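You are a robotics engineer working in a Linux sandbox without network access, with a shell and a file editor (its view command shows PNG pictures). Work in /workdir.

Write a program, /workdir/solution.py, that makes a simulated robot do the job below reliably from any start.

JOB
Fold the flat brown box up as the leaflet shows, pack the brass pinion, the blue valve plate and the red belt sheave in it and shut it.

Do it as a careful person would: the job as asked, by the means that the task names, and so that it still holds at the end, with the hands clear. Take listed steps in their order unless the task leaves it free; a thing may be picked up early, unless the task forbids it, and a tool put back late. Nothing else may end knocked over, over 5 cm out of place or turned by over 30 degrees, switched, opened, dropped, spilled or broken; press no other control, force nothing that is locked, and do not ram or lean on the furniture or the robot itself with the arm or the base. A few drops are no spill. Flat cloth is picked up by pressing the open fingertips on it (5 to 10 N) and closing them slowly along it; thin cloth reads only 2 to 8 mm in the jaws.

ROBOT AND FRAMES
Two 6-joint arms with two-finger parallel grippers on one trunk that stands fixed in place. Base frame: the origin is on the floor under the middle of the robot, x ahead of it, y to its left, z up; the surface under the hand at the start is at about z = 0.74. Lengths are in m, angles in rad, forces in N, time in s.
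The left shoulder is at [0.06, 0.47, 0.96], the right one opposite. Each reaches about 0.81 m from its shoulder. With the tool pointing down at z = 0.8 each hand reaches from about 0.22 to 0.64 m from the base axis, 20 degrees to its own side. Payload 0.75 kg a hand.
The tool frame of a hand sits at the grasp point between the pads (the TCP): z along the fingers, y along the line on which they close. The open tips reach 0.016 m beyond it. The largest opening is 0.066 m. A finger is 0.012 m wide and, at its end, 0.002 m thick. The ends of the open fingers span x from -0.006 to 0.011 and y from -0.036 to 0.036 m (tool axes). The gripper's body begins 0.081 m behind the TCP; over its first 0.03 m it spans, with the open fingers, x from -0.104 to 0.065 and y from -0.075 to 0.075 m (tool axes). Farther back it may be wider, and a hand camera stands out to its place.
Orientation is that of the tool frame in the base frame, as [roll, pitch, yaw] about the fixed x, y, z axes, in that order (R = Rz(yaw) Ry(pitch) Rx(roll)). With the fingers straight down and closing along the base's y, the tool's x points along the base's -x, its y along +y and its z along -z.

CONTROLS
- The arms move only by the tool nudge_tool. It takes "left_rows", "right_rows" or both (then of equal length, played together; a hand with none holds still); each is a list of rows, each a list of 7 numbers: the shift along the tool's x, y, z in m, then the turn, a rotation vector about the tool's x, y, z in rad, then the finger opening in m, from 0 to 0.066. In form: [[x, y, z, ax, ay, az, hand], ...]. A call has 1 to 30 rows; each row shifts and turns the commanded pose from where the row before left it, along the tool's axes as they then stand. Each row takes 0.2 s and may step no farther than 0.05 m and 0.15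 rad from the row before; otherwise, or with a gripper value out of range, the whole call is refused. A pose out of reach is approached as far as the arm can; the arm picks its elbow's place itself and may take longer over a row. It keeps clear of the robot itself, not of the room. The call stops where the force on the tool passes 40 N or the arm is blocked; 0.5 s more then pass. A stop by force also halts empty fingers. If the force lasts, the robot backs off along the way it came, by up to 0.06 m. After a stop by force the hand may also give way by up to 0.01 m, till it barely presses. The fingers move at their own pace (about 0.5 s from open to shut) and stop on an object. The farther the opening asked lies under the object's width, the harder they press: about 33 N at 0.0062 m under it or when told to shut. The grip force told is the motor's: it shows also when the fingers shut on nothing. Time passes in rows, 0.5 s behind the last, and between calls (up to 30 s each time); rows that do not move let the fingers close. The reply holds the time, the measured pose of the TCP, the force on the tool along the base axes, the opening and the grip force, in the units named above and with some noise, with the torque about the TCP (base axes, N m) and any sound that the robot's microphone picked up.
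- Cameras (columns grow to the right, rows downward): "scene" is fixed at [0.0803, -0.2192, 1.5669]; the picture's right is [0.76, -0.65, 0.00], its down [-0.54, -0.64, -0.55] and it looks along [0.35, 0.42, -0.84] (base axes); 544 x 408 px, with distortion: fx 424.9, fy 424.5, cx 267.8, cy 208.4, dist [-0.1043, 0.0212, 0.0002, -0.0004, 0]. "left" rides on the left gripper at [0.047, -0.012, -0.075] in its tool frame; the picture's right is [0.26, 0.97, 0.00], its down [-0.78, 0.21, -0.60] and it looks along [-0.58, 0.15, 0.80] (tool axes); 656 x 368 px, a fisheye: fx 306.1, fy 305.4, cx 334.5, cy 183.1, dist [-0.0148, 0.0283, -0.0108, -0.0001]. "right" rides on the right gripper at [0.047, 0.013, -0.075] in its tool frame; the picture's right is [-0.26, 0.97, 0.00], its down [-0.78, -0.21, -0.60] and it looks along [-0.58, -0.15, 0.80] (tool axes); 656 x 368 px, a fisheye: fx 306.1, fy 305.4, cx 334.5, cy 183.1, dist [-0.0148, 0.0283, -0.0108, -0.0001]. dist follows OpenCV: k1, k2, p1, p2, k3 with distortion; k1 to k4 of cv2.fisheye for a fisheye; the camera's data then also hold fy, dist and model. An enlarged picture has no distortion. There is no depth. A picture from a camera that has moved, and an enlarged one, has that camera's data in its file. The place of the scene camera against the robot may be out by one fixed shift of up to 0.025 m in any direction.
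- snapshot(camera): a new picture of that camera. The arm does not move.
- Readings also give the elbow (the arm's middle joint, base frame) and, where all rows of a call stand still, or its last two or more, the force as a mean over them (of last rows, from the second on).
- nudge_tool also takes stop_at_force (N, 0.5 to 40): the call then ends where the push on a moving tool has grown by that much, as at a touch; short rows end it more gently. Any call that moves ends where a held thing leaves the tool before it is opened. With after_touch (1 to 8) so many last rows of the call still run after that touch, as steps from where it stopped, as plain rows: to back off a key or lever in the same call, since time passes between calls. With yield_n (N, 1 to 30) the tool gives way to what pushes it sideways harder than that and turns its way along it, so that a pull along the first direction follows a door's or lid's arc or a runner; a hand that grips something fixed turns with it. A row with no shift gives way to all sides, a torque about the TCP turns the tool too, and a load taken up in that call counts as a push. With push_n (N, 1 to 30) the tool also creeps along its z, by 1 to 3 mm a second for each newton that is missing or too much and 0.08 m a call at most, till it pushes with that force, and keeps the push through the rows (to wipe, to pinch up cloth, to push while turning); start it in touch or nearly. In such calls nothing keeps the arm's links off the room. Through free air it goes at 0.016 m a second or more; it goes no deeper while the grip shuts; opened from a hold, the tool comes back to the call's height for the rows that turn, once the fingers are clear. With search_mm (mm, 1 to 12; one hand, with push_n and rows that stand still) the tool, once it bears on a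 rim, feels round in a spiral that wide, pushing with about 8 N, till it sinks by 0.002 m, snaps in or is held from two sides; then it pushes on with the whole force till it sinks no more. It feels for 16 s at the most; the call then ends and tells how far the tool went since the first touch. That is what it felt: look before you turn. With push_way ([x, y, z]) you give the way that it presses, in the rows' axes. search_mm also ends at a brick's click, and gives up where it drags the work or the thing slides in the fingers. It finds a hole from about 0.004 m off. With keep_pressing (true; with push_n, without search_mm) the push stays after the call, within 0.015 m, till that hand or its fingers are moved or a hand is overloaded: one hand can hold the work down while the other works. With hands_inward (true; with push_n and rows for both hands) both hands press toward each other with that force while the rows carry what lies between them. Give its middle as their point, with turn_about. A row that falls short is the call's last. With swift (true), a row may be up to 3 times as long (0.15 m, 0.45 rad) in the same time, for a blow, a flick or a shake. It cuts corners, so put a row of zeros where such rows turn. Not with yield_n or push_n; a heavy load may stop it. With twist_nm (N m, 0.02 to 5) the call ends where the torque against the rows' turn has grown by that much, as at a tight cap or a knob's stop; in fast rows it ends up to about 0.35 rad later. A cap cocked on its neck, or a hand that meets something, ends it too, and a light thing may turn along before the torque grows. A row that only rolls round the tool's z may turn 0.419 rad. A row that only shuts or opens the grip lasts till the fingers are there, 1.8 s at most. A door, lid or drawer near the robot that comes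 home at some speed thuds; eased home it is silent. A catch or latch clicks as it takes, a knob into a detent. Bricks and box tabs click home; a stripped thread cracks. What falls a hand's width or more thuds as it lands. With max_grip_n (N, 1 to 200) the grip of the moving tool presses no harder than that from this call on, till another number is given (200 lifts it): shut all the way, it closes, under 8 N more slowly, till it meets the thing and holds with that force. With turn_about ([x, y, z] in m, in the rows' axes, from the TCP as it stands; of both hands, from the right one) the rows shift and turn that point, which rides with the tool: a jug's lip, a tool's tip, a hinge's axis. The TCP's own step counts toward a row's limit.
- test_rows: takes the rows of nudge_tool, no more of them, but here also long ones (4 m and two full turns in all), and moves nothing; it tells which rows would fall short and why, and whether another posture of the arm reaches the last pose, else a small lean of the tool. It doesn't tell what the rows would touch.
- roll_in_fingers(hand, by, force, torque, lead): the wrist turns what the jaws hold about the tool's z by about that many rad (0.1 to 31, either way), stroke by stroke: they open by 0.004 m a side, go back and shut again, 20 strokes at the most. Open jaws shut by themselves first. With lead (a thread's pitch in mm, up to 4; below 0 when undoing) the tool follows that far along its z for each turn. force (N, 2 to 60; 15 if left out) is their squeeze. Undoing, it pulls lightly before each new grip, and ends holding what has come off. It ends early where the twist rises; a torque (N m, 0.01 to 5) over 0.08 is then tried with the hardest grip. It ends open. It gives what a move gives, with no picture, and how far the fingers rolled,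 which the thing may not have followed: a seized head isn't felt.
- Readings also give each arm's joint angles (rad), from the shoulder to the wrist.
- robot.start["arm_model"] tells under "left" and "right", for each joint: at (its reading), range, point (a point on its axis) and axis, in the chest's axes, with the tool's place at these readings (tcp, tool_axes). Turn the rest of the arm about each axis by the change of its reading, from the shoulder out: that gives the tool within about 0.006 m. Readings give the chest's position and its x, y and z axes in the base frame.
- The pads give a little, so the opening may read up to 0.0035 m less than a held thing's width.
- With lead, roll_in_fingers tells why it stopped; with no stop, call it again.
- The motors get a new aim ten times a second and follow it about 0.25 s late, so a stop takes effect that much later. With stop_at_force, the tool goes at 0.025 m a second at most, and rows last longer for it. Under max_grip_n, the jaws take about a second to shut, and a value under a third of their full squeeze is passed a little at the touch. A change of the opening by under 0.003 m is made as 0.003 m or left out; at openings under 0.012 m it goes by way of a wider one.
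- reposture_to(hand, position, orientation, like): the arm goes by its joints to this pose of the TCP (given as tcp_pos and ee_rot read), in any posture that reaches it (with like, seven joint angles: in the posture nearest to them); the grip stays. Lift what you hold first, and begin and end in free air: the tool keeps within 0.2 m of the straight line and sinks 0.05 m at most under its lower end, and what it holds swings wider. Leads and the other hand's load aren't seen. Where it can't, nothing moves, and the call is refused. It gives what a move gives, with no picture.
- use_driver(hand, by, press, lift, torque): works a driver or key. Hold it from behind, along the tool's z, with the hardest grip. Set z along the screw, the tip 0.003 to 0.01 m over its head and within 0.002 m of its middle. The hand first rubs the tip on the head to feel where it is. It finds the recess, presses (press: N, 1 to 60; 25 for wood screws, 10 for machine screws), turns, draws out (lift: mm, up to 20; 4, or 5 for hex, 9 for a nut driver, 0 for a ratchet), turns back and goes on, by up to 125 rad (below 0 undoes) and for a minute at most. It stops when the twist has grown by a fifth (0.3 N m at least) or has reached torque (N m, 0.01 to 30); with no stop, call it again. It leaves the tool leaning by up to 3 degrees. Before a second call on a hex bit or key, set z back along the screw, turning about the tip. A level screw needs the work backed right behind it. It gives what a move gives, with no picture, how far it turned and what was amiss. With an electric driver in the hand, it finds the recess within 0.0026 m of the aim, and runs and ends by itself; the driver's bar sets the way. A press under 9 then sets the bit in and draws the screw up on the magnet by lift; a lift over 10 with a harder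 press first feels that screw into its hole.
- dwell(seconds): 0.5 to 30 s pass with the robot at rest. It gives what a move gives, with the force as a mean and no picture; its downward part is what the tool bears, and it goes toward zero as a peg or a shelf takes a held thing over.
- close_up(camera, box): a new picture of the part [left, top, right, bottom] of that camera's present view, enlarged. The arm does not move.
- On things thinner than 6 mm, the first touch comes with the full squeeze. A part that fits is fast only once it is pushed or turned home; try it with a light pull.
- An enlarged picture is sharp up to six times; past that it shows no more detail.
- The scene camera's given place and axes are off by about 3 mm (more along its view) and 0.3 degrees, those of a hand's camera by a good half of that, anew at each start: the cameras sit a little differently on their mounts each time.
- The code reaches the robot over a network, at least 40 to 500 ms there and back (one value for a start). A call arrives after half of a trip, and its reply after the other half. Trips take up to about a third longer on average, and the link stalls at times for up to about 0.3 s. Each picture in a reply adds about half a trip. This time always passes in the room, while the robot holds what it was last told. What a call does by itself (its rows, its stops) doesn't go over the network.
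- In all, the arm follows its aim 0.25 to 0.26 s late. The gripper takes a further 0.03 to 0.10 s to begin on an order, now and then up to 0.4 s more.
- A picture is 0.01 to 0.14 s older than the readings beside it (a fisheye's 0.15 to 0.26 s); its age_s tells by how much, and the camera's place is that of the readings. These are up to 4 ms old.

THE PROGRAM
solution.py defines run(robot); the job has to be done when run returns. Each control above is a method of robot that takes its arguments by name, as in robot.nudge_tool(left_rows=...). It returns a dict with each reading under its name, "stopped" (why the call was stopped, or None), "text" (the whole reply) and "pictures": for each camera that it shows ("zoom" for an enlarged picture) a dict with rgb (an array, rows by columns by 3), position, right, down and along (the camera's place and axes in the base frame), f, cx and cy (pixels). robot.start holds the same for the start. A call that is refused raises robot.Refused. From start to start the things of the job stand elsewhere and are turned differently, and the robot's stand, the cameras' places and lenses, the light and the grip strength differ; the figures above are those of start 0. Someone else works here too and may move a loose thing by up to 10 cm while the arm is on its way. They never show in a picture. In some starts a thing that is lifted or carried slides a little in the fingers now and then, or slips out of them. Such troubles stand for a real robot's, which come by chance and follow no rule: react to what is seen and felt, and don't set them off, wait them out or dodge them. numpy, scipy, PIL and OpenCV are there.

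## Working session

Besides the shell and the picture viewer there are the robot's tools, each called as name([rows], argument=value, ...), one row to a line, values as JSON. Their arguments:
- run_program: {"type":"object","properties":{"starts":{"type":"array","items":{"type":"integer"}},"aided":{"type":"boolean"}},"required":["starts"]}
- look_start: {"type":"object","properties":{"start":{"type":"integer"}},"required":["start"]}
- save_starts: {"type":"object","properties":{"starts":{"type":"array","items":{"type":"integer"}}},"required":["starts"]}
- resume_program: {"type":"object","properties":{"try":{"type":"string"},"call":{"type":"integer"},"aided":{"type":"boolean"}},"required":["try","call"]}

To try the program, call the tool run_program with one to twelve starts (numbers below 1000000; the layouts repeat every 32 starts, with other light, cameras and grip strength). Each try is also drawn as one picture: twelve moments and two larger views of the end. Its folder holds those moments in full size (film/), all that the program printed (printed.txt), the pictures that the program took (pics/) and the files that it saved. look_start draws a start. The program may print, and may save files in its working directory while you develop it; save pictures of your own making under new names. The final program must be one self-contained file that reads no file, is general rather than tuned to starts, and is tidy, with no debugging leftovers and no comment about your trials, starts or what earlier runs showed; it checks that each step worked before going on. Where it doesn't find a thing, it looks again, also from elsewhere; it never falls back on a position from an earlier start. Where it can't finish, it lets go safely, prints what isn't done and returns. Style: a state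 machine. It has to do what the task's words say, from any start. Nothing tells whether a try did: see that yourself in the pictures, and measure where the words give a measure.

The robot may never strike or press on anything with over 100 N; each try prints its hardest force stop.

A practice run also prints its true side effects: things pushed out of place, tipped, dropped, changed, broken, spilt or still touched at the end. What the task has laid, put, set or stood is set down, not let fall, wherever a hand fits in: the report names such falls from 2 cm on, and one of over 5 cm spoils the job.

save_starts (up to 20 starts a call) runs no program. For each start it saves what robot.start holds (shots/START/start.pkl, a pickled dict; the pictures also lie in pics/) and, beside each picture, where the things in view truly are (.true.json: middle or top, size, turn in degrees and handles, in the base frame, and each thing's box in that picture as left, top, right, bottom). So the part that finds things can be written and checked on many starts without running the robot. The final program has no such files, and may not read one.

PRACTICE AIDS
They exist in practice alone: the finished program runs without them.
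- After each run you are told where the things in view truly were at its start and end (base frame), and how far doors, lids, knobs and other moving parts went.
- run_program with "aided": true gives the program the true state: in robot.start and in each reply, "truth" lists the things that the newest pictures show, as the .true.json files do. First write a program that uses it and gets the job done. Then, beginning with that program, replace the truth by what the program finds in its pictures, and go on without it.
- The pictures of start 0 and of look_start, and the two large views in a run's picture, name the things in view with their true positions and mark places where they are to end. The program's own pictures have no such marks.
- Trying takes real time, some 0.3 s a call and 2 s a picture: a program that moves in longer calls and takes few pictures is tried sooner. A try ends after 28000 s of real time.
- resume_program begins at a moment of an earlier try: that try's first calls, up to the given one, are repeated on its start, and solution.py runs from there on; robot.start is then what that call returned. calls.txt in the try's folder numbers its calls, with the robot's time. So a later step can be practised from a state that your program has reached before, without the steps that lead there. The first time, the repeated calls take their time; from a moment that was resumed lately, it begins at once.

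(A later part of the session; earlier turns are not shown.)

run_program(starts=[239,240,241,242,243,244,245,246,247,250,252,262], aided=true)

```text
start 239: the program ran to its end; ended at 622 s after 306 calls; force stops 0; side effects: none; picture: runs/151_start239/film.png
truly, at the start (base frame, m): flat brown box middle [0.432, 0.074, 0.741], turned -27.0 degrees; brass pinion middle [0.322, -0.188, 0.749], turned -113.0 degrees; flat brown box inside top [0.433, 0.076, 0.743], turned -27.0 degrees; blue valve plate middle [0.275, -0.271, 0.749], turned -174.0 degrees; red belt sheave middle [0.425, -0.275, 0.749], turned 143.0 degrees; flat brown box left side middle [0.331, 0.127, 0.741], turned to 0.0 degrees (shut 90.0, open 0.0); flat brown box left front ear middle [0.284, 0.037, 0.741], turned to -0.0 degrees (shut 90.0, open 0.0); flat brown box front wall middle [0.386, -0.014, 0.741], turned to -0.0 degrees (shut 90.0, open 0.0); flat brown box left back ear middle [0.377, 0.214, 0.741], turned to 0.0 degrees (shut 90.0, open 0.0); flat brown box wall top middle [0.374, -0.037, 0.741], turned to -0.0 degrees (shut 90.0, open 0.0); flat brown box inner wall middle [0.363, -0.059, 0.741], turned to 0.0 degrees (shut 90.0, open 0.0); flat brown box back wall middle [0.478, 0.162, 0.741], turned to -0.0 degrees (shut 90.0, open 0.0); flat brown box right side middle [0.533, 0.022, 0.741], turned to 0.0 degrees (shut 90.0, open 0.0); flat brown box right front ear middle [0.486, -0.069, 0.741], turned to -0.0 degrees (shut 90.0, open 0.0); flat brown box left lid wing middle [0.43, 0.296, 0.741], turned to 0.0 degrees (shut 90.0, open 0.0); flat brown box right back ear middle [0.579, 0.109, 0.741], turned to 0.0 degrees (shut 90.0, open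 0.0)
truly, at the end (base frame, m): flat brown box middle [0.4, -0.015, 0.741], turned 0.0 degrees; flat brown box wall top middle [0.399, -0.088, 0.786], turned to 90.8 degrees (shut 90.0, open 0.0); flat brown box front wall middle [0.399, -0.092, 0.764], turned to 89.3 degrees (shut 90.0, open 0.0); flat brown box inner wall middle [0.399, -0.084, 0.764], turned to 88.3 degrees (shut 90.0, open 0.0); flat brown box lid flap middle [0.399, -0.08, 0.764], turned to 85.3 degrees (shut 90.0, open 0.0); flat brown box lid middle [0.4, -0.008, 0.784], turned to 94.3 degrees (shut 90.0, open 0.0); flat brown box left lid wing middle [0.314, -0.009, 0.767], turned to 93.2 degrees (shut 90.0, open 0.0); flat brown box left side middle [0.308, -0.014, 0.764], turned to 89.5 degrees (shut 90.0, open 0.0); flat brown box right lid wing middle [0.486, -0.011, 0.767], turned to 93.3 degrees (shut 90.0, open 0.0); flat brown box right side middle [0.491, -0.015, 0.764], turned to 90.6 degrees (shut 90.0, open 0.0); flat brown box back wall middle [0.4, 0.063, 0.764], turned to 87.3 degrees (shut 90.0, open 0.0)
truly, parts that move: flat brown box left side turns from 90 (shut) to 0 (open) degrees: 0 at the start, 0 to 149.9 on the way, 89.5 at the end; flat brown box left front ear turns from 90 (shut) to 0 (open) degrees: -0 at the start, -41.1 to 131 on the way, 89.6 at the end; flat brown box front wall turns from 90 (shut) to 0 (open) degrees: -0 at the start, -0 to 90.7 on the way, 89.3 at the end; flat brown box left back ear turns from 90 (shut) to 0 (open) degrees: 0 at the start, -41 to 130.1 on the way, 89.4 at the end; flat brown box wall top turns from 90 (shut) to 0 (open) degrees: -0 at the start, -0.1 to 97.8 on the way, 90.8 at the end; flat brown box inner wall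 turns from 90 (shut) to 0 (open) degrees: 0 at the start, 0 to 108.6 on the way, 88.3 at the end; flat brown box back wall turns from 90 (shut) to 0 (open) degrees: -0 at the start, -0.1 to 90.6 on the way, 87.3 at the end; flat brown box right side turns from 90 (shut) to 0 (open) degrees: 0 at the start, 0 to 153.3 on the way, 90.6 at the end
The box is folded, packed and shut.
fS=91 nS=90 fFE=90 nFE=90 fBE=89 nBE=89 FW=89 WT=91 IW=88 BW=87 L=94 fW=93 nW=93 FL=85 real 1000

start 240: the program ran to its end; ended at 602 s after 302 calls; force stops 0; side effects: none; picture: runs/151_start240/film.png
truly, at the start (base frame, m): flat brown box middle [0.34, 0.076, 0.741], turned -7.0 degrees; brass pinion middle [0.262, -0.119, 0.749], turned -23.0 degrees; flat brown box inside top [0.34, 0.077, 0.743], turned -7.0 degrees; blue valve plate middle [0.597, -0.048, 0.749], turned -10.0 degrees; red belt sheave middle [0.447, -0.126, 0.749], turned 150.0 degrees; flat brown box back wall middle [0.352, 0.174, 0.741], turned to -0.0 degrees (shut 90.0, open 0.0); flat brown box right back ear middle [0.465, 0.159, 0.741], turned to 0.0 degrees (shut 90.0, open 0.0); flat brown box right side middle [0.453, 0.061, 0.741], turned to 0.0 degrees (shut 90.0, open 0.0); flat brown box lid middle [0.364, 0.267, 0.741], turned to 0.0 degrees (shut 90.0, open 0.0); flat brown box right lid wing middle [0.468, 0.257, 0.741], turned to 0.0 degrees (shut 90.0, open 0.0); flat brown box left back ear middle [0.239, 0.188, 0.741], turned to 0.0 degrees (shut 90.0, open 0.0); flat brown box left side middle [0.227, 0.09, 0.741], turned to 0.0 degrees (shut 90.0, open 0.0); flat brown box inner wall middle [0.321, -0.074, 0.741], turned to 0.0 degrees (shut 90.0, open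 0.0); flat brown box front wall middle [0.327, -0.023, 0.741], turned to -0.0 degrees (shut 90.0, open 0.0); flat brown box left lid wing middle [0.261, 0.283, 0.741], turned to 0.0 degrees (shut 90.0, open 0.0); flat brown box right front ear middle [0.44, -0.04, 0.741], turned to -0.0 degrees (shut 90.0, open 0.0)
truly, at the end (base frame, m): flat brown box middle [0.394, -0.016, 0.741], turned 0.0 degrees; flat brown box wall top middle [0.394, -0.089, 0.787], turned to 90.4 degrees (shut 90.0, open 0.0); flat brown box front wall middle [0.394, -0.093, 0.764], turned to 89.3 degrees (shut 90.0, open 0.0); flat brown box inner wall middle [0.394, -0.086, 0.764], turned to 88.7 degrees (shut 90.0, open 0.0); flat brown box lid flap middle [0.394, -0.081, 0.767], turned to 86.7 degrees (shut 90.0, open 0.0); flat brown box lid middle [0.394, -0.009, 0.786], turned to 93.0 degrees (shut 90.0, open 0.0); flat brown box left lid wing middle [0.309, -0.012, 0.769], turned to 95.6 degrees (shut 90.0, open 0.0); flat brown box left side middle [0.302, -0.016, 0.764], turned to 89.2 degrees (shut 90.0, open 0.0); flat brown box right lid wing middle [0.479, -0.012, 0.769], turned to 94.8 degrees (shut 90.0, open 0.0); flat brown box right side middle [0.486, -0.016, 0.764], turned to 89.2 degrees (shut 90.0, open 0.0); flat brown box back wall middle [0.394, 0.062, 0.764], turned to 87.7 degrees (shut 90.0, open 0.0); leaflet middle [0.723, 0.226, 0.873], turned -97.0 degrees
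truly, parts that move: flat brown box back wall turns from 90 (shut) to 0 (open) degrees: -0 at the start, -0.2 to 90.6 on the way, 87.7 at the end; flat brown box right back ear turns from 90 (shut) to 0 (open) degrees: 0 at the start, -42.2 to 137.4 on the way, 91.1 at the end; flat brown box right side turns from 90 (shut) to 0 (open) degrees: 0 at the start, 0 to 150.6 on the way, 89.2 at the end; flat brown box lid turns from 90 (shut) to 0 (open) degrees: 0 at the start, -0.1 to 93 on the way, 93 at the end; flat brown box right lid wing turns from 90 (shut) to 0 (open) degrees: 0 at the start, 0 to 165.8 on the way, 94.8 at the end; flat brown box left back ear turns from 90 (shut) to 0 (open) degrees: 0 at the start, -36.5 to 139.5 on the way, 89.4 at the end; flat brown box left side turns from 90 (shut) to 0 (open) degrees: 0 at the start, 0 to 148.8 on the way, 89.2 at the end; flat brown box inner wall turns from 90 (shut) to 0 (open) degrees: 0 at the start, -0.6 to 99.6 on the way, 88.7 at the end
The box is folded, packed and shut.
fS=89 nS=89 fFE=90 nFE=90 fBE=91 nBE=89 FW=89 WT=90 IW=89 BW=88 L=93 fW=95 nW=96 FL=87 real 944

start 241: the program ran to its end; ended at 677 s after 305 calls; force stops 0; side effects: none; picture: runs/151_start241/film.png
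truly, at the start (base frame, m): flat brown box middle [0.374, 0.182, 0.741], turned 10.0 degrees; brass pinion middle [0.337, -0.101, 0.749], turned 7.0 degrees; flat brown box inside top [0.374, 0.184, 0.743], turned 10.0 degrees; blue valve plate middle [0.471, -0.109, 0.749], turned -64.0 degrees; red belt sheave middle [0.348, -0.195, 0.749], turned 54.0 degrees; flat brown box front wall middle [0.391, 0.085, 0.741], turned to -0.0 degrees (shut 90.0, open 0.0); flat brown box wall top middle [0.395, 0.059, 0.741], turned to -0.0 degrees (shut 90.0, open 0.0); flat brown box left front ear middle [0.279, 0.063, 0.741], turned to -0.0 degrees (shut 90.0, open 0.0); flat brown box inner wall middle [0.4, 0.034, 0.741], turned to 0.0 degrees (shut 90.0, open 0.0); flat brown box left side middle [0.261, 0.163, 0.741], turned to 0.0 degrees (shut 90.0, open 0.0); flat brown box right front ear middle [0.504, 0.101, 0.741], turned to -0.0 degrees (shut 90.0, open 0.0); flat brown box right side middle [0.487, 0.202, 0.741], turned to 0.0 degrees (shut 90.0, open 0.0); flat brown box back wall middle [0.357, 0.28, 0.741], turned to -0.0 degrees (shut 90.0, open 0.0); flat brown box left back ear middle [0.245, 0.26, 0.741], turned to 0.0 degrees (shut 90.0, open 0.0); flat brown box right back ear middle [0.47, 0.299, 0.741], turned to 0.0 degrees (shut 90.0, open 0.0); flat brown box lid middle [0.341, 0.373, 0.741], turned to 0.0 degrees (shut 90.0, open 0.0)
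truly, at the end (base frame, m): flat brown box middle [0.39, -0.014, 0.741], turned -1.0 degrees; flat brown box inside top [0.39, -0.012, 0.743], turned -1.0 degrees; flat brown box wall top middle [0.389, -0.088, 0.787], turned to 86.0 degrees (shut 90.0, open 0.0); flat brown box front wall middle [0.389, -0.091, 0.764], turned to 89.3 degrees (shut 90.0, open 0.0); flat brown box inner wall middle [0.389, -0.084, 0.765], turned to 93.1 degrees (shut 90.0, open 0.0); flat brown box lid flap middle [0.389, -0.08, 0.767], turned to 86.8 degrees (shut 90.0, open 0.0); flat brown box lid middle [0.39, -0.007, 0.786], turned to 92.8 degrees (shut 90.0, open 0.0); flat brown box left lid wing middle [0.305, -0.009, 0.769], turned to 96.8 degrees (shut 90.0, open 0.0); flat brown box left side middle [0.298, -0.013, 0.764], turned to 89.2 degrees (shut 90.0, open 0.0); flat brown box right side middle [0.482, -0.015, 0.764], turned to 89.2 degrees (shut 90.0, open 0.0); flat brown box back wall middle [0.391, 0.063, 0.764], turned to 87.7 degrees (shut 90.0, open 0.0); flat brown box left back ear middle [0.325, 0.06, 0.764], turned to 89.4 degrees (shut 90.0, open 0.0); leaflet middle [0.716, 0.249, 0.873], turned -70.0 degrees
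truly, parts that move: flat brown box front wall turns from 90 (shut) to 0 (open) degrees: -0 at the start, -0 to 90.6 on the way, 89.3 at the end; flat brown box wall top turns from 90 (shut) to 0 (open) degrees: -0 at the start, -0.1 to 97.7 on the way, 86 at the end; flat brown box left front ear turns from 90 (shut) to 0 (open) degrees: -0 at the start, -30.1 to 133 on the way, 89.6 at the end; flat brown box inner wall turns from 90 (shut) to 0 (open) degrees: 0 at the start, -0.8 to 100.3 on the way, 93.1 at the end; flat brown box left side turns from 90 (shut) to 0 (open) degrees: 0 at the start, 0 to 147.4 on the way, 89.2 at the end; flat brown box right front ear turns from 90 (shut) to 0 (open) degrees: -0 at the start, -28.2 to 135.1 on the way, 89.6 at the end; flat brown box right side turns from 90 (shut) to 0 (open) degrees: 0 at the start, 0 to 146.9 on the way, 89.2 at the end; flat brown box back wall turns from 90 (shut) to 0 (open) degrees: -0 at the start, -0 to 90.5 on the way, 87.7 at the end
The box is folded, packed and shut.
fS=89 nS=89 fFE=90 nFE=90 fBE=90 nBE=89 FW=89 WT=86 IW=93 BW=88 L=93 fW=96 nW=97 FL=87 real 1052

start 242: the program ran to its end; ended at 778 s after 312 calls; force stops 0; side effects: none; picture: runs/151_start242/film.png
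truly, at the start (base frame, m): flat brown box middle [0.481, 0.188, 0.741], turned -6.0 degrees; brass pinion middle [0.546, -0.025, 0.749], turned -138.0 degrees; flat brown box inside top [0.482, 0.19, 0.743], turned -6.0 degrees; blue valve plate middle [0.349, -0.235, 0.749], turned -127.0 degrees; red belt sheave middle [0.471, -0.199, 0.749], turned 176.0 degrees; flat brown box left side middle [0.368, 0.2, 0.741], turned to 0.0 degrees (shut 90.0, open 0.0); flat brown box left back ear middle [0.379, 0.298, 0.741], turned to 0.0 degrees (shut 90.0, open 0.0); flat brown box left front ear middle [0.357, 0.099, 0.741], turned to -0.0 degrees (shut 90.0, open 0.0); flat brown box back wall middle [0.492, 0.287, 0.741], turned to -0.0 degrees (shut 90.0, open 0.0); flat brown box front wall middle [0.471, 0.089, 0.741], turned to -0.0 degrees (shut 90.0, open 0.0); flat brown box wall top middle [0.468, 0.064, 0.741], turned to -0.0 degrees (shut 90.0, open 0.0); flat brown box left lid wing middle [0.399, 0.394, 0.741], turned to 0.0 degrees (shut 90.0, open 0.0); flat brown box inner wall middle [0.465, 0.038, 0.741], turned to 0.0 degrees (shut 90.0, open 0.0); flat brown box lid middle [0.502, 0.38, 0.741], turned to 0.0 degrees (shut 90.0, open 0.0); flat brown box right side middle [0.595, 0.176, 0.741], turned to 0.0 degrees (shut 90.0, open 0.0); flat brown box right back ear middle [0.605, 0.274, 0.741], turned to 0.0 degrees (shut 90.0, open 0.0)
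truly, at the end (base frame, m): flat brown box middle [0.402, -0.019, 0.741], turned -1.0 degrees; flat brown box wall top middle [0.401, -0.092, 0.787], turned to 86.2 degrees (shut 90.0, open 0.0); flat brown box front wall middle [0.401, -0.095, 0.764], turned to 89.3 degrees (shut 90.0, open 0.0); flat brown box inner wall middle [0.401, -0.088, 0.765], turned to 92.8 degrees (shut 90.0, open 0.0); flat brown box lid flap middle [0.401, -0.084, 0.767], turned to 86.3 degrees (shut 90.0, open 0.0); flat brown box left front ear middle [0.338, -0.091, 0.764], turned to 89.6 degrees (shut 90.0, open 0.0); flat brown box lid middle [0.403, -0.011, 0.786], turned to 93.2 degrees (shut 90.0, open 0.0); flat brown box left lid wing middle [0.317, -0.013, 0.769], turned to 93.4 degrees (shut 90.0, open 0.0); flat brown box left side middle [0.311, -0.017, 0.764], turned to 89.2 degrees (shut 90.0, open 0.0); flat brown box right side middle [0.494, -0.02, 0.764], turned to 89.2 degrees (shut 90.0, open 0.0); flat brown box back wall middle [0.404, 0.059, 0.764], turned to 87.3 degrees (shut 90.0, open 0.0); leaflet middle [0.732, 0.163, 0.873], turned -99.0 degrees
truly, parts that move: flat brown box left side turns from 90 (shut) to 0 (open) degrees: 0 at the start, 0 to 148.1 on the way, 89.2 at the end; flat brown box left back ear turns from 90 (shut) to 0 (open) degrees: 0 at the start, -34.7 to 139.1 on the way, 89.5 at the end; flat brown box left front ear turns from 90 (shut) to 0 (open) degrees: -0 at the start, -34.7 to 131.1 on the way, 89.6 at the end; flat brown box back wall turns from 90 (shut) to 0 (open) degrees: -0 at the start, -0.1 to 90.5 on the way, 87.3 at the end; flat brown box front wall turns from 90 (shut) to 0 (open) degrees: -0 at the start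, -0 to 90.6 on the way, 89.3 at the end; flat brown box wall top turns from 90 (shut) to 0 (open) degrees: -0 at the start, -0.1 to 97.8 on the way, 86.2 at the end; flat brown box left lid wing turns from 90 (shut) to 0 (open) degrees: 0 at the start, 0 to 161.3 on the way, 93.4 at the end; flat brown box inner wall turns from 90 (shut) to 0 (open) degrees: 0 at the start, -0.5 to 108.5 on the way, 92.8 at the end
Carrying the red belt sheave: a move was cut short: stopped in row 7 (right hand): the held thing left the tool; the commanded pose is now the measured one
Carrying the red belt sheave: a move was cut short: stopped in row 8 (right hand): the held thing left the tool; the commanded pose is now the measured one
Carrying the red belt sheave: a move was cut short: stopped in row 5 (right hand): the held thing left the tool; the commanded pose is now the measured one
The box is folded, packed and shut.
fS=89 nS=89 fFE=90 nFE=90 fBE=90 nBE=90 FW=89 WT=86 IW=93 BW=87 L=93 fW=96 nW=93 FL=86 real 1147

start 243: the program ran to its end; ended at 659 s after 330 calls; force stops 0; side effects: none; picture: runs/151_start243/film.png
truly, at the start (base frame, m): flat brown box middle [0.411, 0.187, 0.741], turned -3.0 degrees; brass pinion middle [0.419, -0.052, 0.749], turned -142.0 degrees; flat brown box inside top [0.411, 0.189, 0.743], turned -3.0 degrees; blue valve plate middle [0.505, -0.053, 0.749], turned -42.0 degrees; red belt sheave middle [0.612, -0.159, 0.749], turned 105.0 degrees; flat brown box left side middle [0.297, 0.193, 0.741], turned to 0.0 degrees (shut 90.0, open 0.0); flat brown box left front ear middle [0.292, 0.092, 0.741], turned to -0.0 degrees (shut 90.0, open 0.0); flat brown box front wall middle [0.406, 0.088, 0.741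], turned to -0.0 degrees (shut 90.0, open 0.0); flat brown box wall top middle [0.404, 0.062, 0.741], turned to -0.0 degrees (shut 90.0, open 0.0); flat brown box inner wall middle [0.403, 0.037, 0.741], turned to 0.0 degrees (shut 90.0, open 0.0); flat brown box left back ear middle [0.302, 0.292, 0.741], turned to 0.0 degrees (shut 90.0, open 0.0); flat brown box back wall middle [0.416, 0.286, 0.741], turned to -0.0 degrees (shut 90.0, open 0.0); flat brown box right side middle [0.525, 0.181, 0.741], turned to 0.0 degrees (shut 90.0, open 0.0); flat brown box right front ear middle [0.519, 0.08, 0.741], turned to -0.0 degrees (shut 90.0, open 0.0); flat brown box left lid wing middle [0.317, 0.389, 0.741], turned to 0.0 degrees (shut 90.0, open 0.0); flat brown box right back ear middle [0.53, 0.28, 0.741], turned to 0.0 degrees (shut 90.0, open 0.0)
truly, at the end (base frame, m): flat brown box middle [0.395, -0.015, 0.741], turned 0.0 degrees; flat brown box wall top middle [0.395, -0.088, 0.787], turned to 88.4 degrees (shut 90.0, open 0.0); flat brown box front wall middle [0.395, -0.092, 0.764], turned to 89.3 degrees (shut 90.0, open 0.0); flat brown box lid flap middle [0.395, -0.08, 0.768], turned to 86.8 degrees (shut 90.0, open 0.0); flat brown box inner wall middle [0.395, -0.084, 0.765], turned to 90.7 degrees (shut 90.0, open 0.0); flat brown box lid middle [0.395, -0.008, 0.786], turned to 92.7 degrees (shut 90.0, open 0.0); flat brown box left side middle [0.303, -0.015, 0.764], turned to 89.1 degrees (shut 90.0, open 0.0); flat brown box right side middle [0.486, -0.015, 0.764], turned to 89.2 degrees (shut 90.0, open 0.0); flat brown box back wall middle [0.395, 0.063, 0.764], turned to 87.3 degrees (shut 90.0, open 0.0); leaflet middle [0.734,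 0.172, 0.873], turned -108.0 degrees
truly, parts that move: flat brown box left side turns from 90 (shut) to 0 (open) degrees: 0 at the start, 0 to 150.4 on the way, 89.1 at the end; flat brown box left front ear turns from 90 (shut) to 0 (open) degrees: -0 at the start, -43 to 133.4 on the way, 89.5 at the end; flat brown box front wall turns from 90 (shut) to 0 (open) degrees: -0 at the start, -0 to 90.6 on the way, 89.3 at the end; flat brown box wall top turns from 90 (shut) to 0 (open) degrees: -0 at the start, -0.1 to 97 on the way, 88.4 at the end; flat brown box inner wall turns from 90 (shut) to 0 (open) degrees: 0 at the start, 0 to 100 on the way, 90.7 at the end; flat brown box left back ear turns from 90 (shut) to 0 (open) degrees: 0 at the start, -43 to 140 on the way, 88.5 at the end; flat brown box back wall turns from 90 (shut) to 0 (open) degrees: -0 at the start, -0.3 to 90.6 on the way, 87.3 at the end; flat brown box right side turns from 90 (shut) to 0 (open) degrees: 0 at the start, 0 to 151.4 on the way, 89.2 at the end
The box is folded, packed and shut.
fS=89 nS=89 fFE=90 nFE=90 fBE=93 nBE=88 FW=89 WT=88 IW=91 BW=87 L=93 fW=92 nW=94 FL=87 real 994

start 244: the program ran to its end; ended at 682 s after 316 calls; force stops 0; side effects: none; picture: runs/151_start244/film.png
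truly, at the start (base frame, m): flat brown box middle [0.385, 0.183, 0.741], turned -9.0 degrees; brass pinion middle [0.226, -0.135, 0.749], turned 80.0 degrees; flat brown box inside top [0.386, 0.185, 0.743], turned -9.0 degrees; blue valve plate middle [0.467, -0.103, 0.749], turned 178.0 degrees; red belt sheave middle [0.307, -0.099, 0.749], turned -169.0 degrees; flat brown box back wall middle [0.4, 0.281, 0.741], turned to -0.0 degrees (shut 90.0, open 0.0); flat brown box front wall middle [0.37, 0.085, 0.741], turned to -0.0 degrees (shut 90.0, open 0.0); flat brown box left side middle [0.273, 0.201, 0.741], turned to 0.0 degrees (shut 90.0, open 0.0); flat brown box right side middle [0.498, 0.166, 0.741], turned to 0.0 degrees (shut 90.0, open 0.0); flat brown box wall top middle [0.366, 0.06, 0.741], turned to -0.0 degrees (shut 90.0, open 0.0); flat brown box inner wall middle [0.363, 0.034, 0.741], turned to 0.0 degrees (shut 90.0, open 0.0); flat brown box left back ear middle [0.288, 0.298, 0.741], turned to 0.0 degrees (shut 90.0, open 0.0); flat brown box left front ear middle [0.257, 0.1, 0.741], turned to -0.0 degrees (shut 90.0, open 0.0); flat brown box right back ear middle [0.513, 0.264, 0.741], turned to 0.0 degrees (shut 90.0, open 0.0); flat brown box right front ear middle [0.483, 0.065, 0.741], turned to -0.0 degrees (shut 90.0, open 0.0); flat brown box lid middle [0.415, 0.374, 0.741], turned to 0.0 degrees (shut 90.0, open 0.0)
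truly, at the end (base frame, m): flat brown box inside top [0.396, -0.018, 0.743], turned 0.0 degrees; flat brown box wall top middle [0.395, -0.093, 0.787], turned to 88.9 degrees (shut 90.0, open 0.0); flat brown box front wall middle [0.395, -0.096, 0.764], turned to 89.4 degrees (shut 90.0, open 0.0); flat brown box inner wall middle [0.395, -0.089, 0.765], turned to 90.2 degrees (shut 90.0, open 0.0); flat brown box lid flap middle [0.395, -0.085, 0.764], turned to 85.3 degrees (shut 90.0, open 0.0); flat brown box lid middle [0.396, -0.013, 0.784], turned to 94.3 degrees (shut 90.0, open 0.0); flat brown box left lid wing middle [0.31, -0.014, 0.767], turned to 94.3 degrees (shut 90.0, open 0.0); flat brown box left side middle [0.305, -0.019, 0.764], turned to 91.1 degrees (shut 90.0, open 0.0); flat brown box right lid wing middle [0.482, -0.016, 0.767], turned to 94.4 degrees (shut 90.0, open 0.0); flat brown box right side middle [0.487, -0.02, 0.764], turned to 91.4 degrees (shut 90.0, open 0.0); flat brown box back wall middle [0.397, 0.058, 0.764], turned to 87.3 degrees (shut 90.0, open 0.0); leaflet middle [0.729, 0.212, 0.873], turned -94.0 degrees
truly, parts that move: flat brown box back wall turns from 90 (shut) to 0 (open) degrees: -0 at the start, -0.2 to 90.6 on the way, 87.3 at the end; flat brown box front wall turns from 90 (shut) to 0 (open) degrees: -0 at the start, -0 to 90.6 on the way, 89.4 at the end; flat brown box left side turns from 90 (shut) to 0 (open) degrees: 0 at the start, 0 to 148.7 on the way, 91.1 at the end; flat brown box right side turns from 90 (shut) to 0 (open) degrees: 0 at the start, 0 to 153.1 on the way, 91.4 at the end; flat brown box wall top turns from 90 (shut) to 0 (open) degrees: -0 at the start, -0.1 to 96.8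 on the way, 88.9 at the end; flat brown box inner wall turns from 90 (shut) to 0 (open) degrees: 0 at the start, 0 to 107.9 on the way, 90.2 at the end; flat brown box left back ear turns from 90 (shut) to 0 (open) degrees: 0 at the start, -36.5 to 138.9 on the way, 89.4 at the end; flat brown box left front ear turns from 90 (shut) to 0 (open) degrees: -0 at the start, -36.5 to 141 on the way, 89.6 at the end
Carrying the blue valve plate: a move was cut short: stopped in row 11 (right hand): the held thing left the tool; the commanded pose is now the measured one
The box is folded, packed and shut.
fS=91 nS=91 fFE=90 nFE=90 fBE=91 nBE=89 FW=89 WT=89 IW=90 BW=87 L=94 fW=94 nW=94 FL=85 real 1044

start 245: the program ran to its end; ended at 712 s after 313 calls; force stops 0; side effects: none; picture: runs/151_start245/film.png
truly, at the start (base frame, m): flat brown box middle [0.391, 0.177, 0.741], turned -13.0 degrees; brass pinion middle [0.413, -0.061, 0.749], turned 31.0 degrees; flat brown box inside top [0.391, 0.178, 0.743], turned -13.0 degrees; blue valve plate middle [0.354, -0.166, 0.749], turned 100.0 degrees; red belt sheave middle [0.648, -0.086, 0.749], turned 0.0 degrees; flat brown box left front ear middle [0.258, 0.103, 0.741], turned to -0.0 degrees (shut 90.0, open 0.0); flat brown box front wall middle [0.369, 0.08, 0.741], turned to -0.0 degrees (shut 90.0, open 0.0); flat brown box wall top middle [0.364, 0.055, 0.741], turned to -0.0 degrees (shut 90.0, open 0.0); flat brown box left side middle [0.28, 0.202, 0.741], turned to 0.0 degrees (shut 90.0, open 0.0); flat brown box inner wall middle [0.358, 0.03, 0.741], turned to 0.0 degrees (shut 90.0, open 0.0); flat brown box left back ear middle [0.302, 0.298, 0.741], turned to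 0.0 degrees (shut 90.0, open 0.0); flat brown box right front ear middle [0.48, 0.053, 0.741], turned to -0.0 degrees (shut 90.0, open 0.0); flat brown box back wall middle [0.413, 0.274, 0.741], turned to -0.0 degrees (shut 90.0, open 0.0); flat brown box right side middle [0.503, 0.152, 0.741], turned to 0.0 degrees (shut 90.0, open 0.0); flat brown box right back ear middle [0.524, 0.248, 0.741], turned to 0.0 degrees (shut 90.0, open 0.0); flat brown box left lid wing middle [0.333, 0.391, 0.741], turned to 0.0 degrees (shut 90.0, open 0.0)
truly, at the end (base frame, m): flat brown box middle [0.394, -0.015, 0.741], turned -1.0 degrees; flat brown box wall top middle [0.393, -0.089, 0.787], turned to 89.7 degrees (shut 90.0, open 0.0); flat brown box front wall middle [0.393, -0.092, 0.764], turned to 89.3 degrees (shut 90.0, open 0.0); flat brown box inner wall middle [0.394, -0.085, 0.764], turned to 89.4 degrees (shut 90.0, open 0.0); flat brown box lid middle [0.394, -0.008, 0.783], turned to 95.2 degrees (shut 90.0, open 0.0); flat brown box left side middle [0.303, -0.014, 0.764], turned to 90.5 degrees (shut 90.0, open 0.0); flat brown box left lid wing middle [0.308, -0.009, 0.766], turned to 93.3 degrees (shut 90.0, open 0.0); flat brown box right side middle [0.486, -0.016, 0.764], turned to 90.1 degrees (shut 90.0, open 0.0); flat brown box back wall middle [0.395, 0.062, 0.764], turned to 87.4 degrees (shut 90.0, open 0.0); flat brown box left back ear middle [0.329, 0.059, 0.764], turned to 89.4 degrees (shut 90.0, open 0.0); leaflet middle [0.737, 0.347, 0.873], turned -89.0 degrees
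truly, parts that move: flat brown box left front ear turns from 90 (shut) to 0 (open) degrees: -0 at the start, -40.3 to 130.4 on the way, 89.6 at the end; flat brown box front wall turns from 90 (shut) to 0 (open) degrees: -0 at the start, -0 to 90.6 on the way, 89.3 at the end; flat brown box wall top turns from 90 (shut) to 0 (open) degrees: -0 at the start, -0.1 to 98.1 on the way, 89.7 at the end; flat brown box left side turns from 90 (shut) to 0 (open) degrees: 0 at the start, 0 to 149.7 on the way, 90.5 at the end; flat brown box inner wall turns from 90 (shut) to 0 (open) degrees: 0 at the start, 0 to 108.4 on the way, 89.4 at the end; flat brown box left back ear turns from 90 (shut) to 0 (open) degrees: 0 at the start, -40.3 to 142.8 on the way, 89.4 at the end; flat brown box right front ear turns from 90 (shut) to 0 (open) degrees: -0 at the start, -44.4 to 133.6 on the way, 89.6 at the end; flat brown box back wall turns from 90 (shut) to 0 (open) degrees: -0 at the start, -0 to 90.6 on the way, 87.4 at the end
The box is folded, packed and shut.
fS=90 nS=90 fFE=90 nFE=90 fBE=89 nBE=89 FW=89 WT=90 IW=89 BW=87 L=95 fW=96 nW=93 FL=84 real 1065

start 246: the program ran to its end; ended at 698 s after 306 calls; force stops 0; side effects: none; picture: runs/151_start246/film.png
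truly, at the start (base frame, m): flat brown box middle [0.406, 0.016, 0.741], turned 33.0 degrees; brass pinion middle [0.528, -0.201, 0.749], turned -115.0 degrees; flat brown box inside top [0.405, 0.017, 0.743], turned 33.0 degrees; blue valve plate middle [0.609, -0.194, 0.749], turned 90.0 degrees; red belt sheave middle [0.344, -0.203, 0.749], turned -76.0 degrees; flat brown box back wall middle [0.352, 0.099, 0.741], turned to -0.0 degrees (shut 90.0, open 0.0); flat brown box left back ear middle [0.257, 0.036, 0.741], turned to 0.0 degrees (shut 90.0, open 0.0); flat brown box left side middle [0.31, -0.046, 0.741], turned to 0.0 degrees (shut 90.0, open 0.0); flat brown box lid middle [0.3, 0.178, 0.741], turned to -0.0 degrees (shut 90.0, open 0.0); flat brown box right back ear middle [0.447, 0.161, 0.741], turned to 0.0 degrees (shut 90.0, open 0.0); flat brown box left lid wing middle [0.212, 0.123, 0.741], turned to 0.0 degrees (shut 90.0, open 0.0); flat brown box right side middle [0.502, 0.078, 0.741], turned to 0.0 degrees (shut 90.0, open 0.0); flat brown box front wall middle [0.46, -0.067, 0.741], turned to -0.0 degrees (shut 90.0, open 0.0); flat brown box left front ear middle [0.366, -0.132, 0.741], turned to -0.0 degrees (shut 90.0, open 0.0); flat brown box right lid wing middle [0.386, 0.237, 0.741], turned to 0.0 degrees (shut 90.0, open 0.0); flat brown box wall top middle [0.474, -0.089, 0.741], turned to -0.0 degrees (shut 90.0, open 0.0)
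truly, at the end (base frame, m): flat brown box middle [0.396, -0.011, 0.741], turned 0.0 degrees; flat brown box wall top middle [0.396, -0.084, 0.787], turned to 90.6 degrees (shut 90.0, open 0.0); flat brown box front wall middle [0.396, -0.087, 0.764], turned to 89.4 degrees (shut 90.0, open 0.0); flat brown box inner wall middle [0.396, -0.08, 0.764], turned to 88.5 degrees (shut 90.0, open 0.0); flat brown box lid flap middle [0.396, -0.076, 0.766], turned to 86.0 degrees (shut 90.0, open 0.0); flat brown box lid middle [0.396, -0.003, 0.785], turned to 93.5 degrees (shut 90.0, open 0.0); flat brown box left lid wing middle [0.31, -0.006, 0.768], turned to 94.1 degrees (shut 90.0, open 0.0); flat brown box left side middle [0.305, -0.011, 0.764], turned to 90.3 degrees (shut 90.0, open 0.0); flat brown box right side middle [0.487, -0.01, 0.764], turned to 91.4 degrees (shut 90.0, open 0.0); flat brown box back wall middle [0.396, 0.067, 0.764], turned to 87.3 degrees (shut 90.0, open 0.0)
truly, parts that move: flat brown box back wall turns from 90 (shut) to 0 (open) degrees: -0 at the start, -0.2 to 90.6 on the way, 87.3 at the end; flat brown box left back ear turns from 90 (shut) to 0 (open) degrees: 0 at the start, -34.4 to 129 on the way, 89.4 at the end; flat brown box left side turns from 90 (shut) to 0 (open) degrees: 0 at the start, 0 to 148.4 on the way, 90.3 at the end; flat brown box lid turns from 90 (shut) to 0 (open) degrees: -0 at the start, -0.1 to 93.5 on the way, 93.5 at the end; flat brown box right back ear turns from 90 (shut) to 0 (open) degrees: 0 at the start, -39.2 to 120.6 on the way, 89.4 at the end; flat brown box left lid wing turns from 90 (shut) to 0 (open) degrees: 0 at the start, 0 to 163.8 on the way, 94.1 at the end; flat brown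 box right side turns from 90 (shut) to 0 (open) degrees: 0 at the start, 0 to 149.8 on the way, 91.4 at the end; flat brown box front wall turns from 90 (shut) to 0 (open) degrees: -0 at the start, -0 to 90.7 on the way, 89.4 at the end
The box is folded, packed and shut.
fS=91 nS=90 fFE=90 nFE=90 fBE=89 nBE=89 FW=89 WT=91 IW=88 BW=87 L=94 fW=94 nW=94 FL=86 real 1076

start 247: the program ran to its end; ended at 699 s after 300 calls; force stops 0; side effects: none; picture: runs/151_start247/film.png
truly, at the start (base frame, m): flat brown box middle [0.467, 0.205, 0.741], turned 9.0 degrees; brass pinion middle [0.579, -0.119, 0.749], turned 6.0 degrees; flat brown box inside top [0.467, 0.206, 0.743], turned 9.0 degrees; blue valve plate middle [0.469, -0.115, 0.749], turned 179.0 degrees; red belt sheave middle [0.327, -0.078, 0.749], turned -12.0 degrees; flat brown box left side middle [0.354, 0.187, 0.741], turned to 0.0 degrees (shut 90.0, open 0.0); flat brown box left back ear middle [0.339, 0.284, 0.741], turned to 0.0 degrees (shut 90.0, open 0.0); flat brown box left front ear middle [0.37, 0.086, 0.741], turned to -0.0 degrees (shut 90.0, open 0.0); flat brown box back wall middle [0.451, 0.303, 0.741], turned to -0.0 degrees (shut 90.0, open 0.0); flat brown box front wall middle [0.482, 0.106, 0.741], turned to -0.0 degrees (shut 90.0, open 0.0); flat brown box wall top middle [0.486, 0.081, 0.741], turned to -0.0 degrees (shut 90.0, open 0.0); flat brown box inner wall middle [0.49, 0.056, 0.741], turned to 0.0 degrees (shut 90.0, open 0.0); flat brown box left lid wing middle [0.333, 0.382, 0.741], turned to 0.0 degrees (shut 90.0, open 0.0); flat brown box lid middle [0.436, 0.395, 0.741], turned to 0.0 degrees (shut 90.0, open 0.0); flat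 brown box right side middle [0.58, 0.222, 0.741], turned to 0.0 degrees (shut 90.0, open 0.0); flat brown box right back ear middle [0.564, 0.32, 0.741], turned to 0.0 degrees (shut 90.0, open 0.0)
truly, at the end (base frame, m): flat brown box middle [0.395, -0.012, 0.741], turned -1.0 degrees; flat brown box wall top middle [0.395, -0.085, 0.787], turned to 84.5 degrees (shut 90.0, open 0.0); flat brown box front wall middle [0.394, -0.089, 0.764], turned to 89.4 degrees (shut 90.0, open 0.0); flat brown box lid flap middle [0.395, -0.077, 0.769], turned to 87.0 degrees (shut 90.0, open 0.0); flat brown box inner wall middle [0.395, -0.082, 0.765], turned to 94.5 degrees (shut 90.0, open 0.0); flat brown box lid middle [0.395, -0.005, 0.787], turned to 92.5 degrees (shut 90.0, open 0.0); flat brown box left lid wing middle [0.309, -0.007, 0.77], turned to 93.9 degrees (shut 90.0, open 0.0); flat brown box left side middle [0.304, -0.011, 0.764], turned to 90.8 degrees (shut 90.0, open 0.0); flat brown box right side middle [0.486, -0.013, 0.764], turned to 91.2 degrees (shut 90.0, open 0.0); flat brown box back wall middle [0.396, 0.066, 0.764], turned to 87.2 degrees (shut 90.0, open 0.0); flat brown box left back ear middle [0.33, 0.062, 0.764], turned to 89.4 degrees (shut 90.0, open 0.0); leaflet middle [0.775, 0.19, 0.873], turned -89.0 degrees
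truly, parts that move: flat brown box left side turns from 90 (shut) to 0 (open) degrees: 0 at the start, 0 to 149.8 on the way, 90.8 at the end; flat brown box left back ear turns from 90 (shut) to 0 (open) degrees: 0 at the start, -40.3 to 131.2 on the way, 89.4 at the end; flat brown box left front ear turns from 90 (shut) to 0 (open) degrees: -0 at the start, -40.4 to 140 on the way, 89.6 at the end; flat brown box back wall turns from 90 (shut) to 0 (open) degrees: -0 at the start, -0.1 to 90.6 on the way, 87.2 at the end; flat brown box front wall turns from 90 (shut) to 0 (open) degrees: -0 at the start, -0 to 90.6 on the way, 89.4 at the end; flat brown box wall top turns from 90 (shut) to 0 (open) degrees: -0 at the start, -0.1 to 98.1 on the way, 84.5 at the end; flat brown box inner wall turns from 90 (shut) to 0 (open) degrees: 0 at the start, 0 to 101.9 on the way, 94.5 at the end; flat brown box left lid wing turns from 90 (shut) to 0 (open) degrees: 0 at the start, 0 to 163.5 on the way, 93.9 at the end
The box is folded, packed and shut.
fS=91 nS=91 fFE=90 nFE=90 fBE=89 nBE=89 FW=89 WT=84 IW=94 BW=87 L=92 fW=94 nW=94 FL=87 real 1070

start 250: the program ran to its end; ended at 739 s after 368 calls; force stops 0; side effects: none; picture: runs/151_start250/film.png
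truly, at the start (base frame, m): flat brown box middle [0.334, 0.156, 0.741], turned 81.0 degrees; brass pinion middle [0.397, -0.048, 0.749], turned 127.0 degrees; flat brown box inside top [0.332, 0.156, 0.743], turned 81.0 degrees; blue valve plate middle [0.575, 0.262, 0.749], turned -134.0 degrees; red belt sheave middle [0.518, 0.022, 0.749], turned -82.0 degrees; flat brown box right side middle [0.352, 0.269, 0.741], turned to 0.0 degrees (shut 90.0, open 0.0); flat brown box right front ear middle [0.453, 0.252, 0.741], turned to -0.0 degrees (shut 90.0, open 0.0); flat brown box right back ear middle [0.255, 0.285, 0.741], turned to 0.0 degrees (shut 90.0, open 0.0); flat brown box left side middle [0.315, 0.043, 0.741], turned to 0.0 degrees (shut 90.0, open 0.0); flat brown box front wall middle [0.432, 0.14, 0.741], turned to -0.0 degrees (shut 90.0, open 0.0); flat brown box left back ear middle [0.218, 0.06, 0.741], turned to 0.0 degrees (shut 90.0, open 0.0); flat brown box wall top middle [0.457, 0.136, 0.741], turned to -0.0 degrees (shut 90.0, open 0.0); flat brown box back wall middle [0.236, 0.172, 0.741], turned to -0.0 degrees (shut 90.0, open 0.0); flat brown box inner wall middle [0.482, 0.131, 0.741], turned to -0.0 degrees (shut 90.0, open 0.0); flat brown box left front ear middle [0.416, 0.027, 0.741], turned to -0.0 degrees (shut 90.0, open 0.0); flat brown box right lid wing middle [0.157, 0.291, 0.741], turned to 0.0 degrees (shut 90.0, open 0.0)
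truly, at the end (base frame, m): flat brown box middle [0.402, 0.007, 0.741], turned 0.0 degrees; flat brown box inside top [0.402, 0.009, 0.743], turned 0.0 degrees; flat brown box wall top middle [0.402, -0.066, 0.786], turned to 92.1 degrees (shut 90.0, open 0.0); flat brown box front wall middle [0.402, -0.07, 0.764], turned to 89.4 degrees (shut 90.0, open 0.0); flat brown box inner wall middle [0.402, -0.063, 0.764], turned to 87.0 degrees (shut 90.0, open 0.0); flat brown box lid flap middle [0.402, -0.058, 0.762], turned to 84.7 degrees (shut 90.0, open 0.0); flat brown box lid middle [0.402, 0.014, 0.783], turned to 94.9 degrees (shut 90.0, open 0.0); leaflet middle [0.568, 0.545, 0.873], turned -47.0 degrees; flat brown box left side middle [0.31, 0.007, 0.764], turned to 89.6 degrees (shut 90.0, open 0.0); flat brown box left lid wing middle [0.317, 0.012, 0.766], turned to 95.5 degrees (shut 90.0, open 0.0); flat brown box back wall middle [0.402, 0.085, 0.764], turned to 87.5 degrees (shut 90.0, open 0.0); flat brown box right lid wing middle [0.485, 0.012, 0.767], turned to 102.8 degrees (shut 90.0, open 0.0); flat brown box right side middle [0.493, 0.007, 0.764], turned to 91.3 degrees (shut 90.0, open 0.0)
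truly, parts that move: flat brown box right side turns from 90 (shut) to 0 (open) degrees: 0 at the start, -0.1 to 150.2 on the way, 91.3 at the end; flat brown box right front ear turns from 90 (shut) to 0 (open) degrees: -0 at the start, -40.6 to 133.5 on the way, 89.6 at the end; flat brown box right back ear turns from 90 (shut) to 0 (open) degrees: 0 at the start, -40.6 to 121.4 on the way, 89.5 at the end; flat brown box left side turns from 90 (shut) to 0 (open) degrees: 0 at the start, -0.2 to 149.5 on the way, 89.6 at the end; flat brown box front wall turns from 90 (shut) to 0 (open) degrees: -0 at the start, -0.1 to 90.7 on the way, 89.4 at the end; flat brown box left back ear turns from 90 (shut) to 0 (open) degrees: 0 at the start, -40 to 140.6 on the way, 89.4 at the end; flat brown box wall top turns from 90 (shut) to 0 (open) degrees: -0 at the start, -0.1 to 97.8 on the way, 92.1 at the end; flat brown box back wall turns from 90 (shut) to 0 (open) degrees: -0 at the start, -0 to 90.6 on the way, 87.5 at the end
The box is folded, packed and shut.
fS=91 nS=90 fFE=90 nFE=90 fBE=90 nBE=89 FW=89 WT=92 IW=87 BW=88 L=95 fW=103 nW=96 FL=85 real 1176

start 252: the program ran to its end; ended at 697 s after 333 calls; force stops 0; side effects: none; picture: runs/151_start252/film.png
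truly, at the start (base frame, m): flat brown box middle [0.35, 0.123, 0.741], turned 67.0 degrees; brass pinion middle [0.417, -0.076, 0.749], turned 12.0 degrees; flat brown box inside top [0.348, 0.123, 0.743], turned 67.0 degrees; blue valve plate middle [0.598, -0.049, 0.749], turned -155.0 degrees; red belt sheave middle [0.607, -0.206, 0.749], turned 172.0 degrees; flat brown box right side middle [0.394, 0.228, 0.741], turned to 0.0 degrees (shut 90.0, open 0.0); flat brown box right back ear middle [0.303, 0.266, 0.741], turned to 0.0 degrees (shut 90.0, open 0.0); flat brown box back wall middle [0.258, 0.161, 0.741], turned to -0.0 degrees (shut 90.0, open 0.0); flat brown box right front ear middle [0.488, 0.188, 0.741], turned to -0.0 degrees (shut 90.0, open 0.0); flat brown box front wall middle [0.441, 0.084, 0.741], turned to -0.0 degrees (shut 90.0, open 0.0); flat brown box left front ear middle [0.399, -0.022, 0.741], turned to -0.0 degrees (shut 90.0, open 0.0); flat brown box wall top middle [0.465, 0.074, 0.741], turned to -0.0 degrees (shut 90.0, open 0.0); flat brown box left side middle [0.305, 0.017, 0.741], turned to 0.0 degrees (shut 90.0, open 0.0); flat brown box right lid wing middle [0.209, 0.295, 0.741], turned to 0.0 degrees (shut 90.0, open 0.0); flat brown box inner wall middle [0.488, 0.064, 0.741], turned to 0.0 degrees (shut 90.0, open 0.0); flat brown box lid middle [0.171, 0.198, 0.741], turned to -0.0 degrees (shut 90.0, open 0.0)
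truly, at the end (base frame, m): flat brown box wall top middle [0.4, -0.087, 0.787], turned to 85.5 degrees (shut 90.0, open 0.0); flat brown box front wall middle [0.4, -0.09, 0.764], turned to 89.4 degrees (shut 90.0, open 0.0); flat brown box inner wall middle [0.4, -0.083, 0.765], turned to 93.6 degrees (shut 90.0, open 0.0); flat brown box lid flap middle [0.4, -0.078, 0.766], turned to 86.1 degrees (shut 90.0, open 0.0); leaflet middle [0.592, 0.416, 0.873], turned -52.0 degrees; flat brown box lid middle [0.402, -0.006, 0.786], turned to 93.5 degrees (shut 90.0, open 0.0); flat brown box left side middle [0.31, -0.012, 0.764], turned to 91.4 degrees (shut 90.0, open 0.0); flat brown box right side middle [0.492, -0.015, 0.764], turned to 91.6 degrees (shut 90.0, open 0.0); flat brown box back wall middle [0.403, 0.065, 0.764], turned to 87.3 degrees (shut 90.0, open 0.0)
truly, parts that move: flat brown box right side turns from 90 (shut) to 0 (open) degrees: 0 at the start, 0 to 149.7 on the way, 91.6 at the end; flat brown box right back ear turns from 90 (shut) to 0 (open) degrees: 0 at the start, -38.7 to 123.2 on the way, 89.5 at the end; flat brown box back wall turns from 90 (shut) to 0 (open) degrees: -0 at the start, -0.1 to 90.6 on the way, 87.3 at the end; flat brown box right front ear turns from 90 (shut) to 0 (open) degrees: -0 at the start, -38.7 to 133.5 on the way, 89.6 at the end; flat brown box front wall turns from 90 (shut) to 0 (open) degrees: -0 at the start, -0 to 90.7 on the way, 89.4 at the end; flat brown box left front ear turns from 90 (shut) to 0 (open) degrees: -0 at the start, -42.1 to 142.9 on the way, 89.6 at the end; flat brown box wall top turns from 90 (shut) to 0 (open) degrees: -0 at the start, -0.1 to 98.1 on the way, 85.5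 at the end; flat brown box left side turns from 90 (shut) to 0 (open) degrees: 0 at the start, -0.1 to 150.4 on the way, 91.4 at the end
The box is folded, packed and shut.
fS=92 nS=91 fFE=90 nFE=90 fBE=90 nBE=89 FW=89 WT=86 IW=94 BW=87 L=94 fW=94 nW=93 FL=86 real 1109

start 262: the program ran to its end; ended at 779 s after 344 calls; force stops 1, the hardest at 65 N; side effects: none; picture: runs/151_start262/film.png
truly, at the start (base frame, m): flat brown box middle [0.382, 0.318, 0.741], turned 2.0 degrees; brass pinion middle [0.418, 0.002, 0.749], turned 59.0 degrees; flat brown box inside top [0.382, 0.319, 0.743], turned 2.0 degrees; blue valve plate middle [0.515, 0.026, 0.749], turned 59.0 degrees; red belt sheave middle [0.466, -0.182, 0.749], turned -172.0 degrees; flat brown box front wall middle [0.386, 0.218, 0.741], turned to -0.0 degrees (shut 90.0, open 0.0); flat brown box wall top middle [0.387, 0.192, 0.741], turned to -0.0 degrees (shut 90.0, open 0.0); flat brown box inner wall middle [0.388, 0.167, 0.741], turned to 0.0 degrees (shut 90.0, open 0.0); flat brown box left front ear middle [0.272, 0.212, 0.741], turned to -0.0 degrees (shut 90.0, open 0.0); flat brown box left side middle [0.268, 0.313, 0.741], turned to 0.0 degrees (shut 90.0, open 0.0); flat brown box right front ear middle [0.5, 0.22, 0.741], turned to -0.0 degrees (shut 90.0, open 0.0); flat brown box right side middle [0.496, 0.322, 0.741], turned to 0.0 degrees (shut 90.0, open 0.0); flat brown box back wall middle [0.379, 0.417, 0.741], turned to -0.0 degrees (shut 90.0, open 0.0); flat brown box left back ear middle [0.265, 0.412, 0.741], turned to 0.0 degrees (shut 90.0, open 0.0); flat brown box right back ear middle [0.493, 0.42, 0.741], turned to 0.0 degrees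 (shut 90.0, open 0.0); flat brown box lid middle [0.375, 0.511, 0.741], turned to 0.0 degrees (shut 90.0, open 0.0)
truly, at the end (base frame, m): flat brown box middle [0.397, -0.014, 0.741], turned 0.0 degrees; flat brown box wall top middle [0.396, -0.087, 0.787], turned to 89.5 degrees (shut 90.0, open 0.0); flat brown box front wall middle [0.396, -0.09, 0.764], turned to 89.3 degrees (shut 90.0, open 0.0); flat brown box lid flap middle [0.396, -0.079, 0.769], turned to 86.9 degrees (shut 90.0, open 0.0); flat brown box inner wall middle [0.396, -0.083, 0.764], turned to 89.6 degrees (shut 90.0, open 0.0); flat brown box lid middle [0.397, -0.006, 0.787], turned to 92.6 degrees (shut 90.0, open 0.0); flat brown box left lid wing middle [0.311, -0.009, 0.77], turned to 94.6 degrees (shut 90.0, open 0.0); flat brown box left side middle [0.305, -0.013, 0.764], turned to 89.5 degrees (shut 90.0, open 0.0); flat brown box right side middle [0.487, -0.014, 0.764], turned to 91.7 degrees (shut 90.0, open 0.0); flat brown box back wall middle [0.397, 0.064, 0.764], turned to 87.2 degrees (shut 90.0, open 0.0); flat brown box left back ear middle [0.331, 0.06, 0.764], turned to 89.4 degrees (shut 90.0, open 0.0); leaflet middle [0.757, 0.266, 0.873], turned -78.0 degrees
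truly, parts that move: flat brown box front wall turns from 90 (shut) to 0 (open) degrees: -0 at the start, -0 to 90.6 on the way, 89.3 at the end; flat brown box wall top turns from 90 (shut) to 0 (open) degrees: -0 at the start, -0.1 to 96.1 on the way, 89.5 at the end; flat brown box inner wall turns from 90 (shut) to 0 (open) degrees: 0 at the start, 0 to 108.8 on the way, 89.6 at the end; flat brown box left front ear turns from 90 (shut) to 0 (open) degrees: -0 at the start, -41.6 to 142.8 on the way, 89.6 at the end; flat brown box left side turns from 90 (shut) to 0 (open) degrees: 0 at the start, 0 to 150 on the way, 89.5 at the end; flat brown box right front ear turns from 90 (shut) to 0 (open) degrees: -0 at the start, -40.2 to 135.3 on the way, 89.6 at the end; flat brown box right side turns from 90 (shut) to 0 (open) degrees: 0 at the start, 0 to 150.1 on the way, 91.7 at the end; flat brown box back wall turns from 90 (shut) to 0 (open) degrees: -0 at the start, -0.1 to 90.6 on the way, 87.2 at the end
Trying to turn in the back ears: a move was cut short: stopped in row 9 (left hand): the force on the tool passed its limit at 65 N (the readings are from after the stop)
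The box is folded, packed and shut.
fS=92 nS=90 fFE=90 nFE=90 fBE=90 nBE=89 FW=89 WT=90 IW=90 BW=87 L=93 fW=95 nW=95 FL=87 real 1160
```

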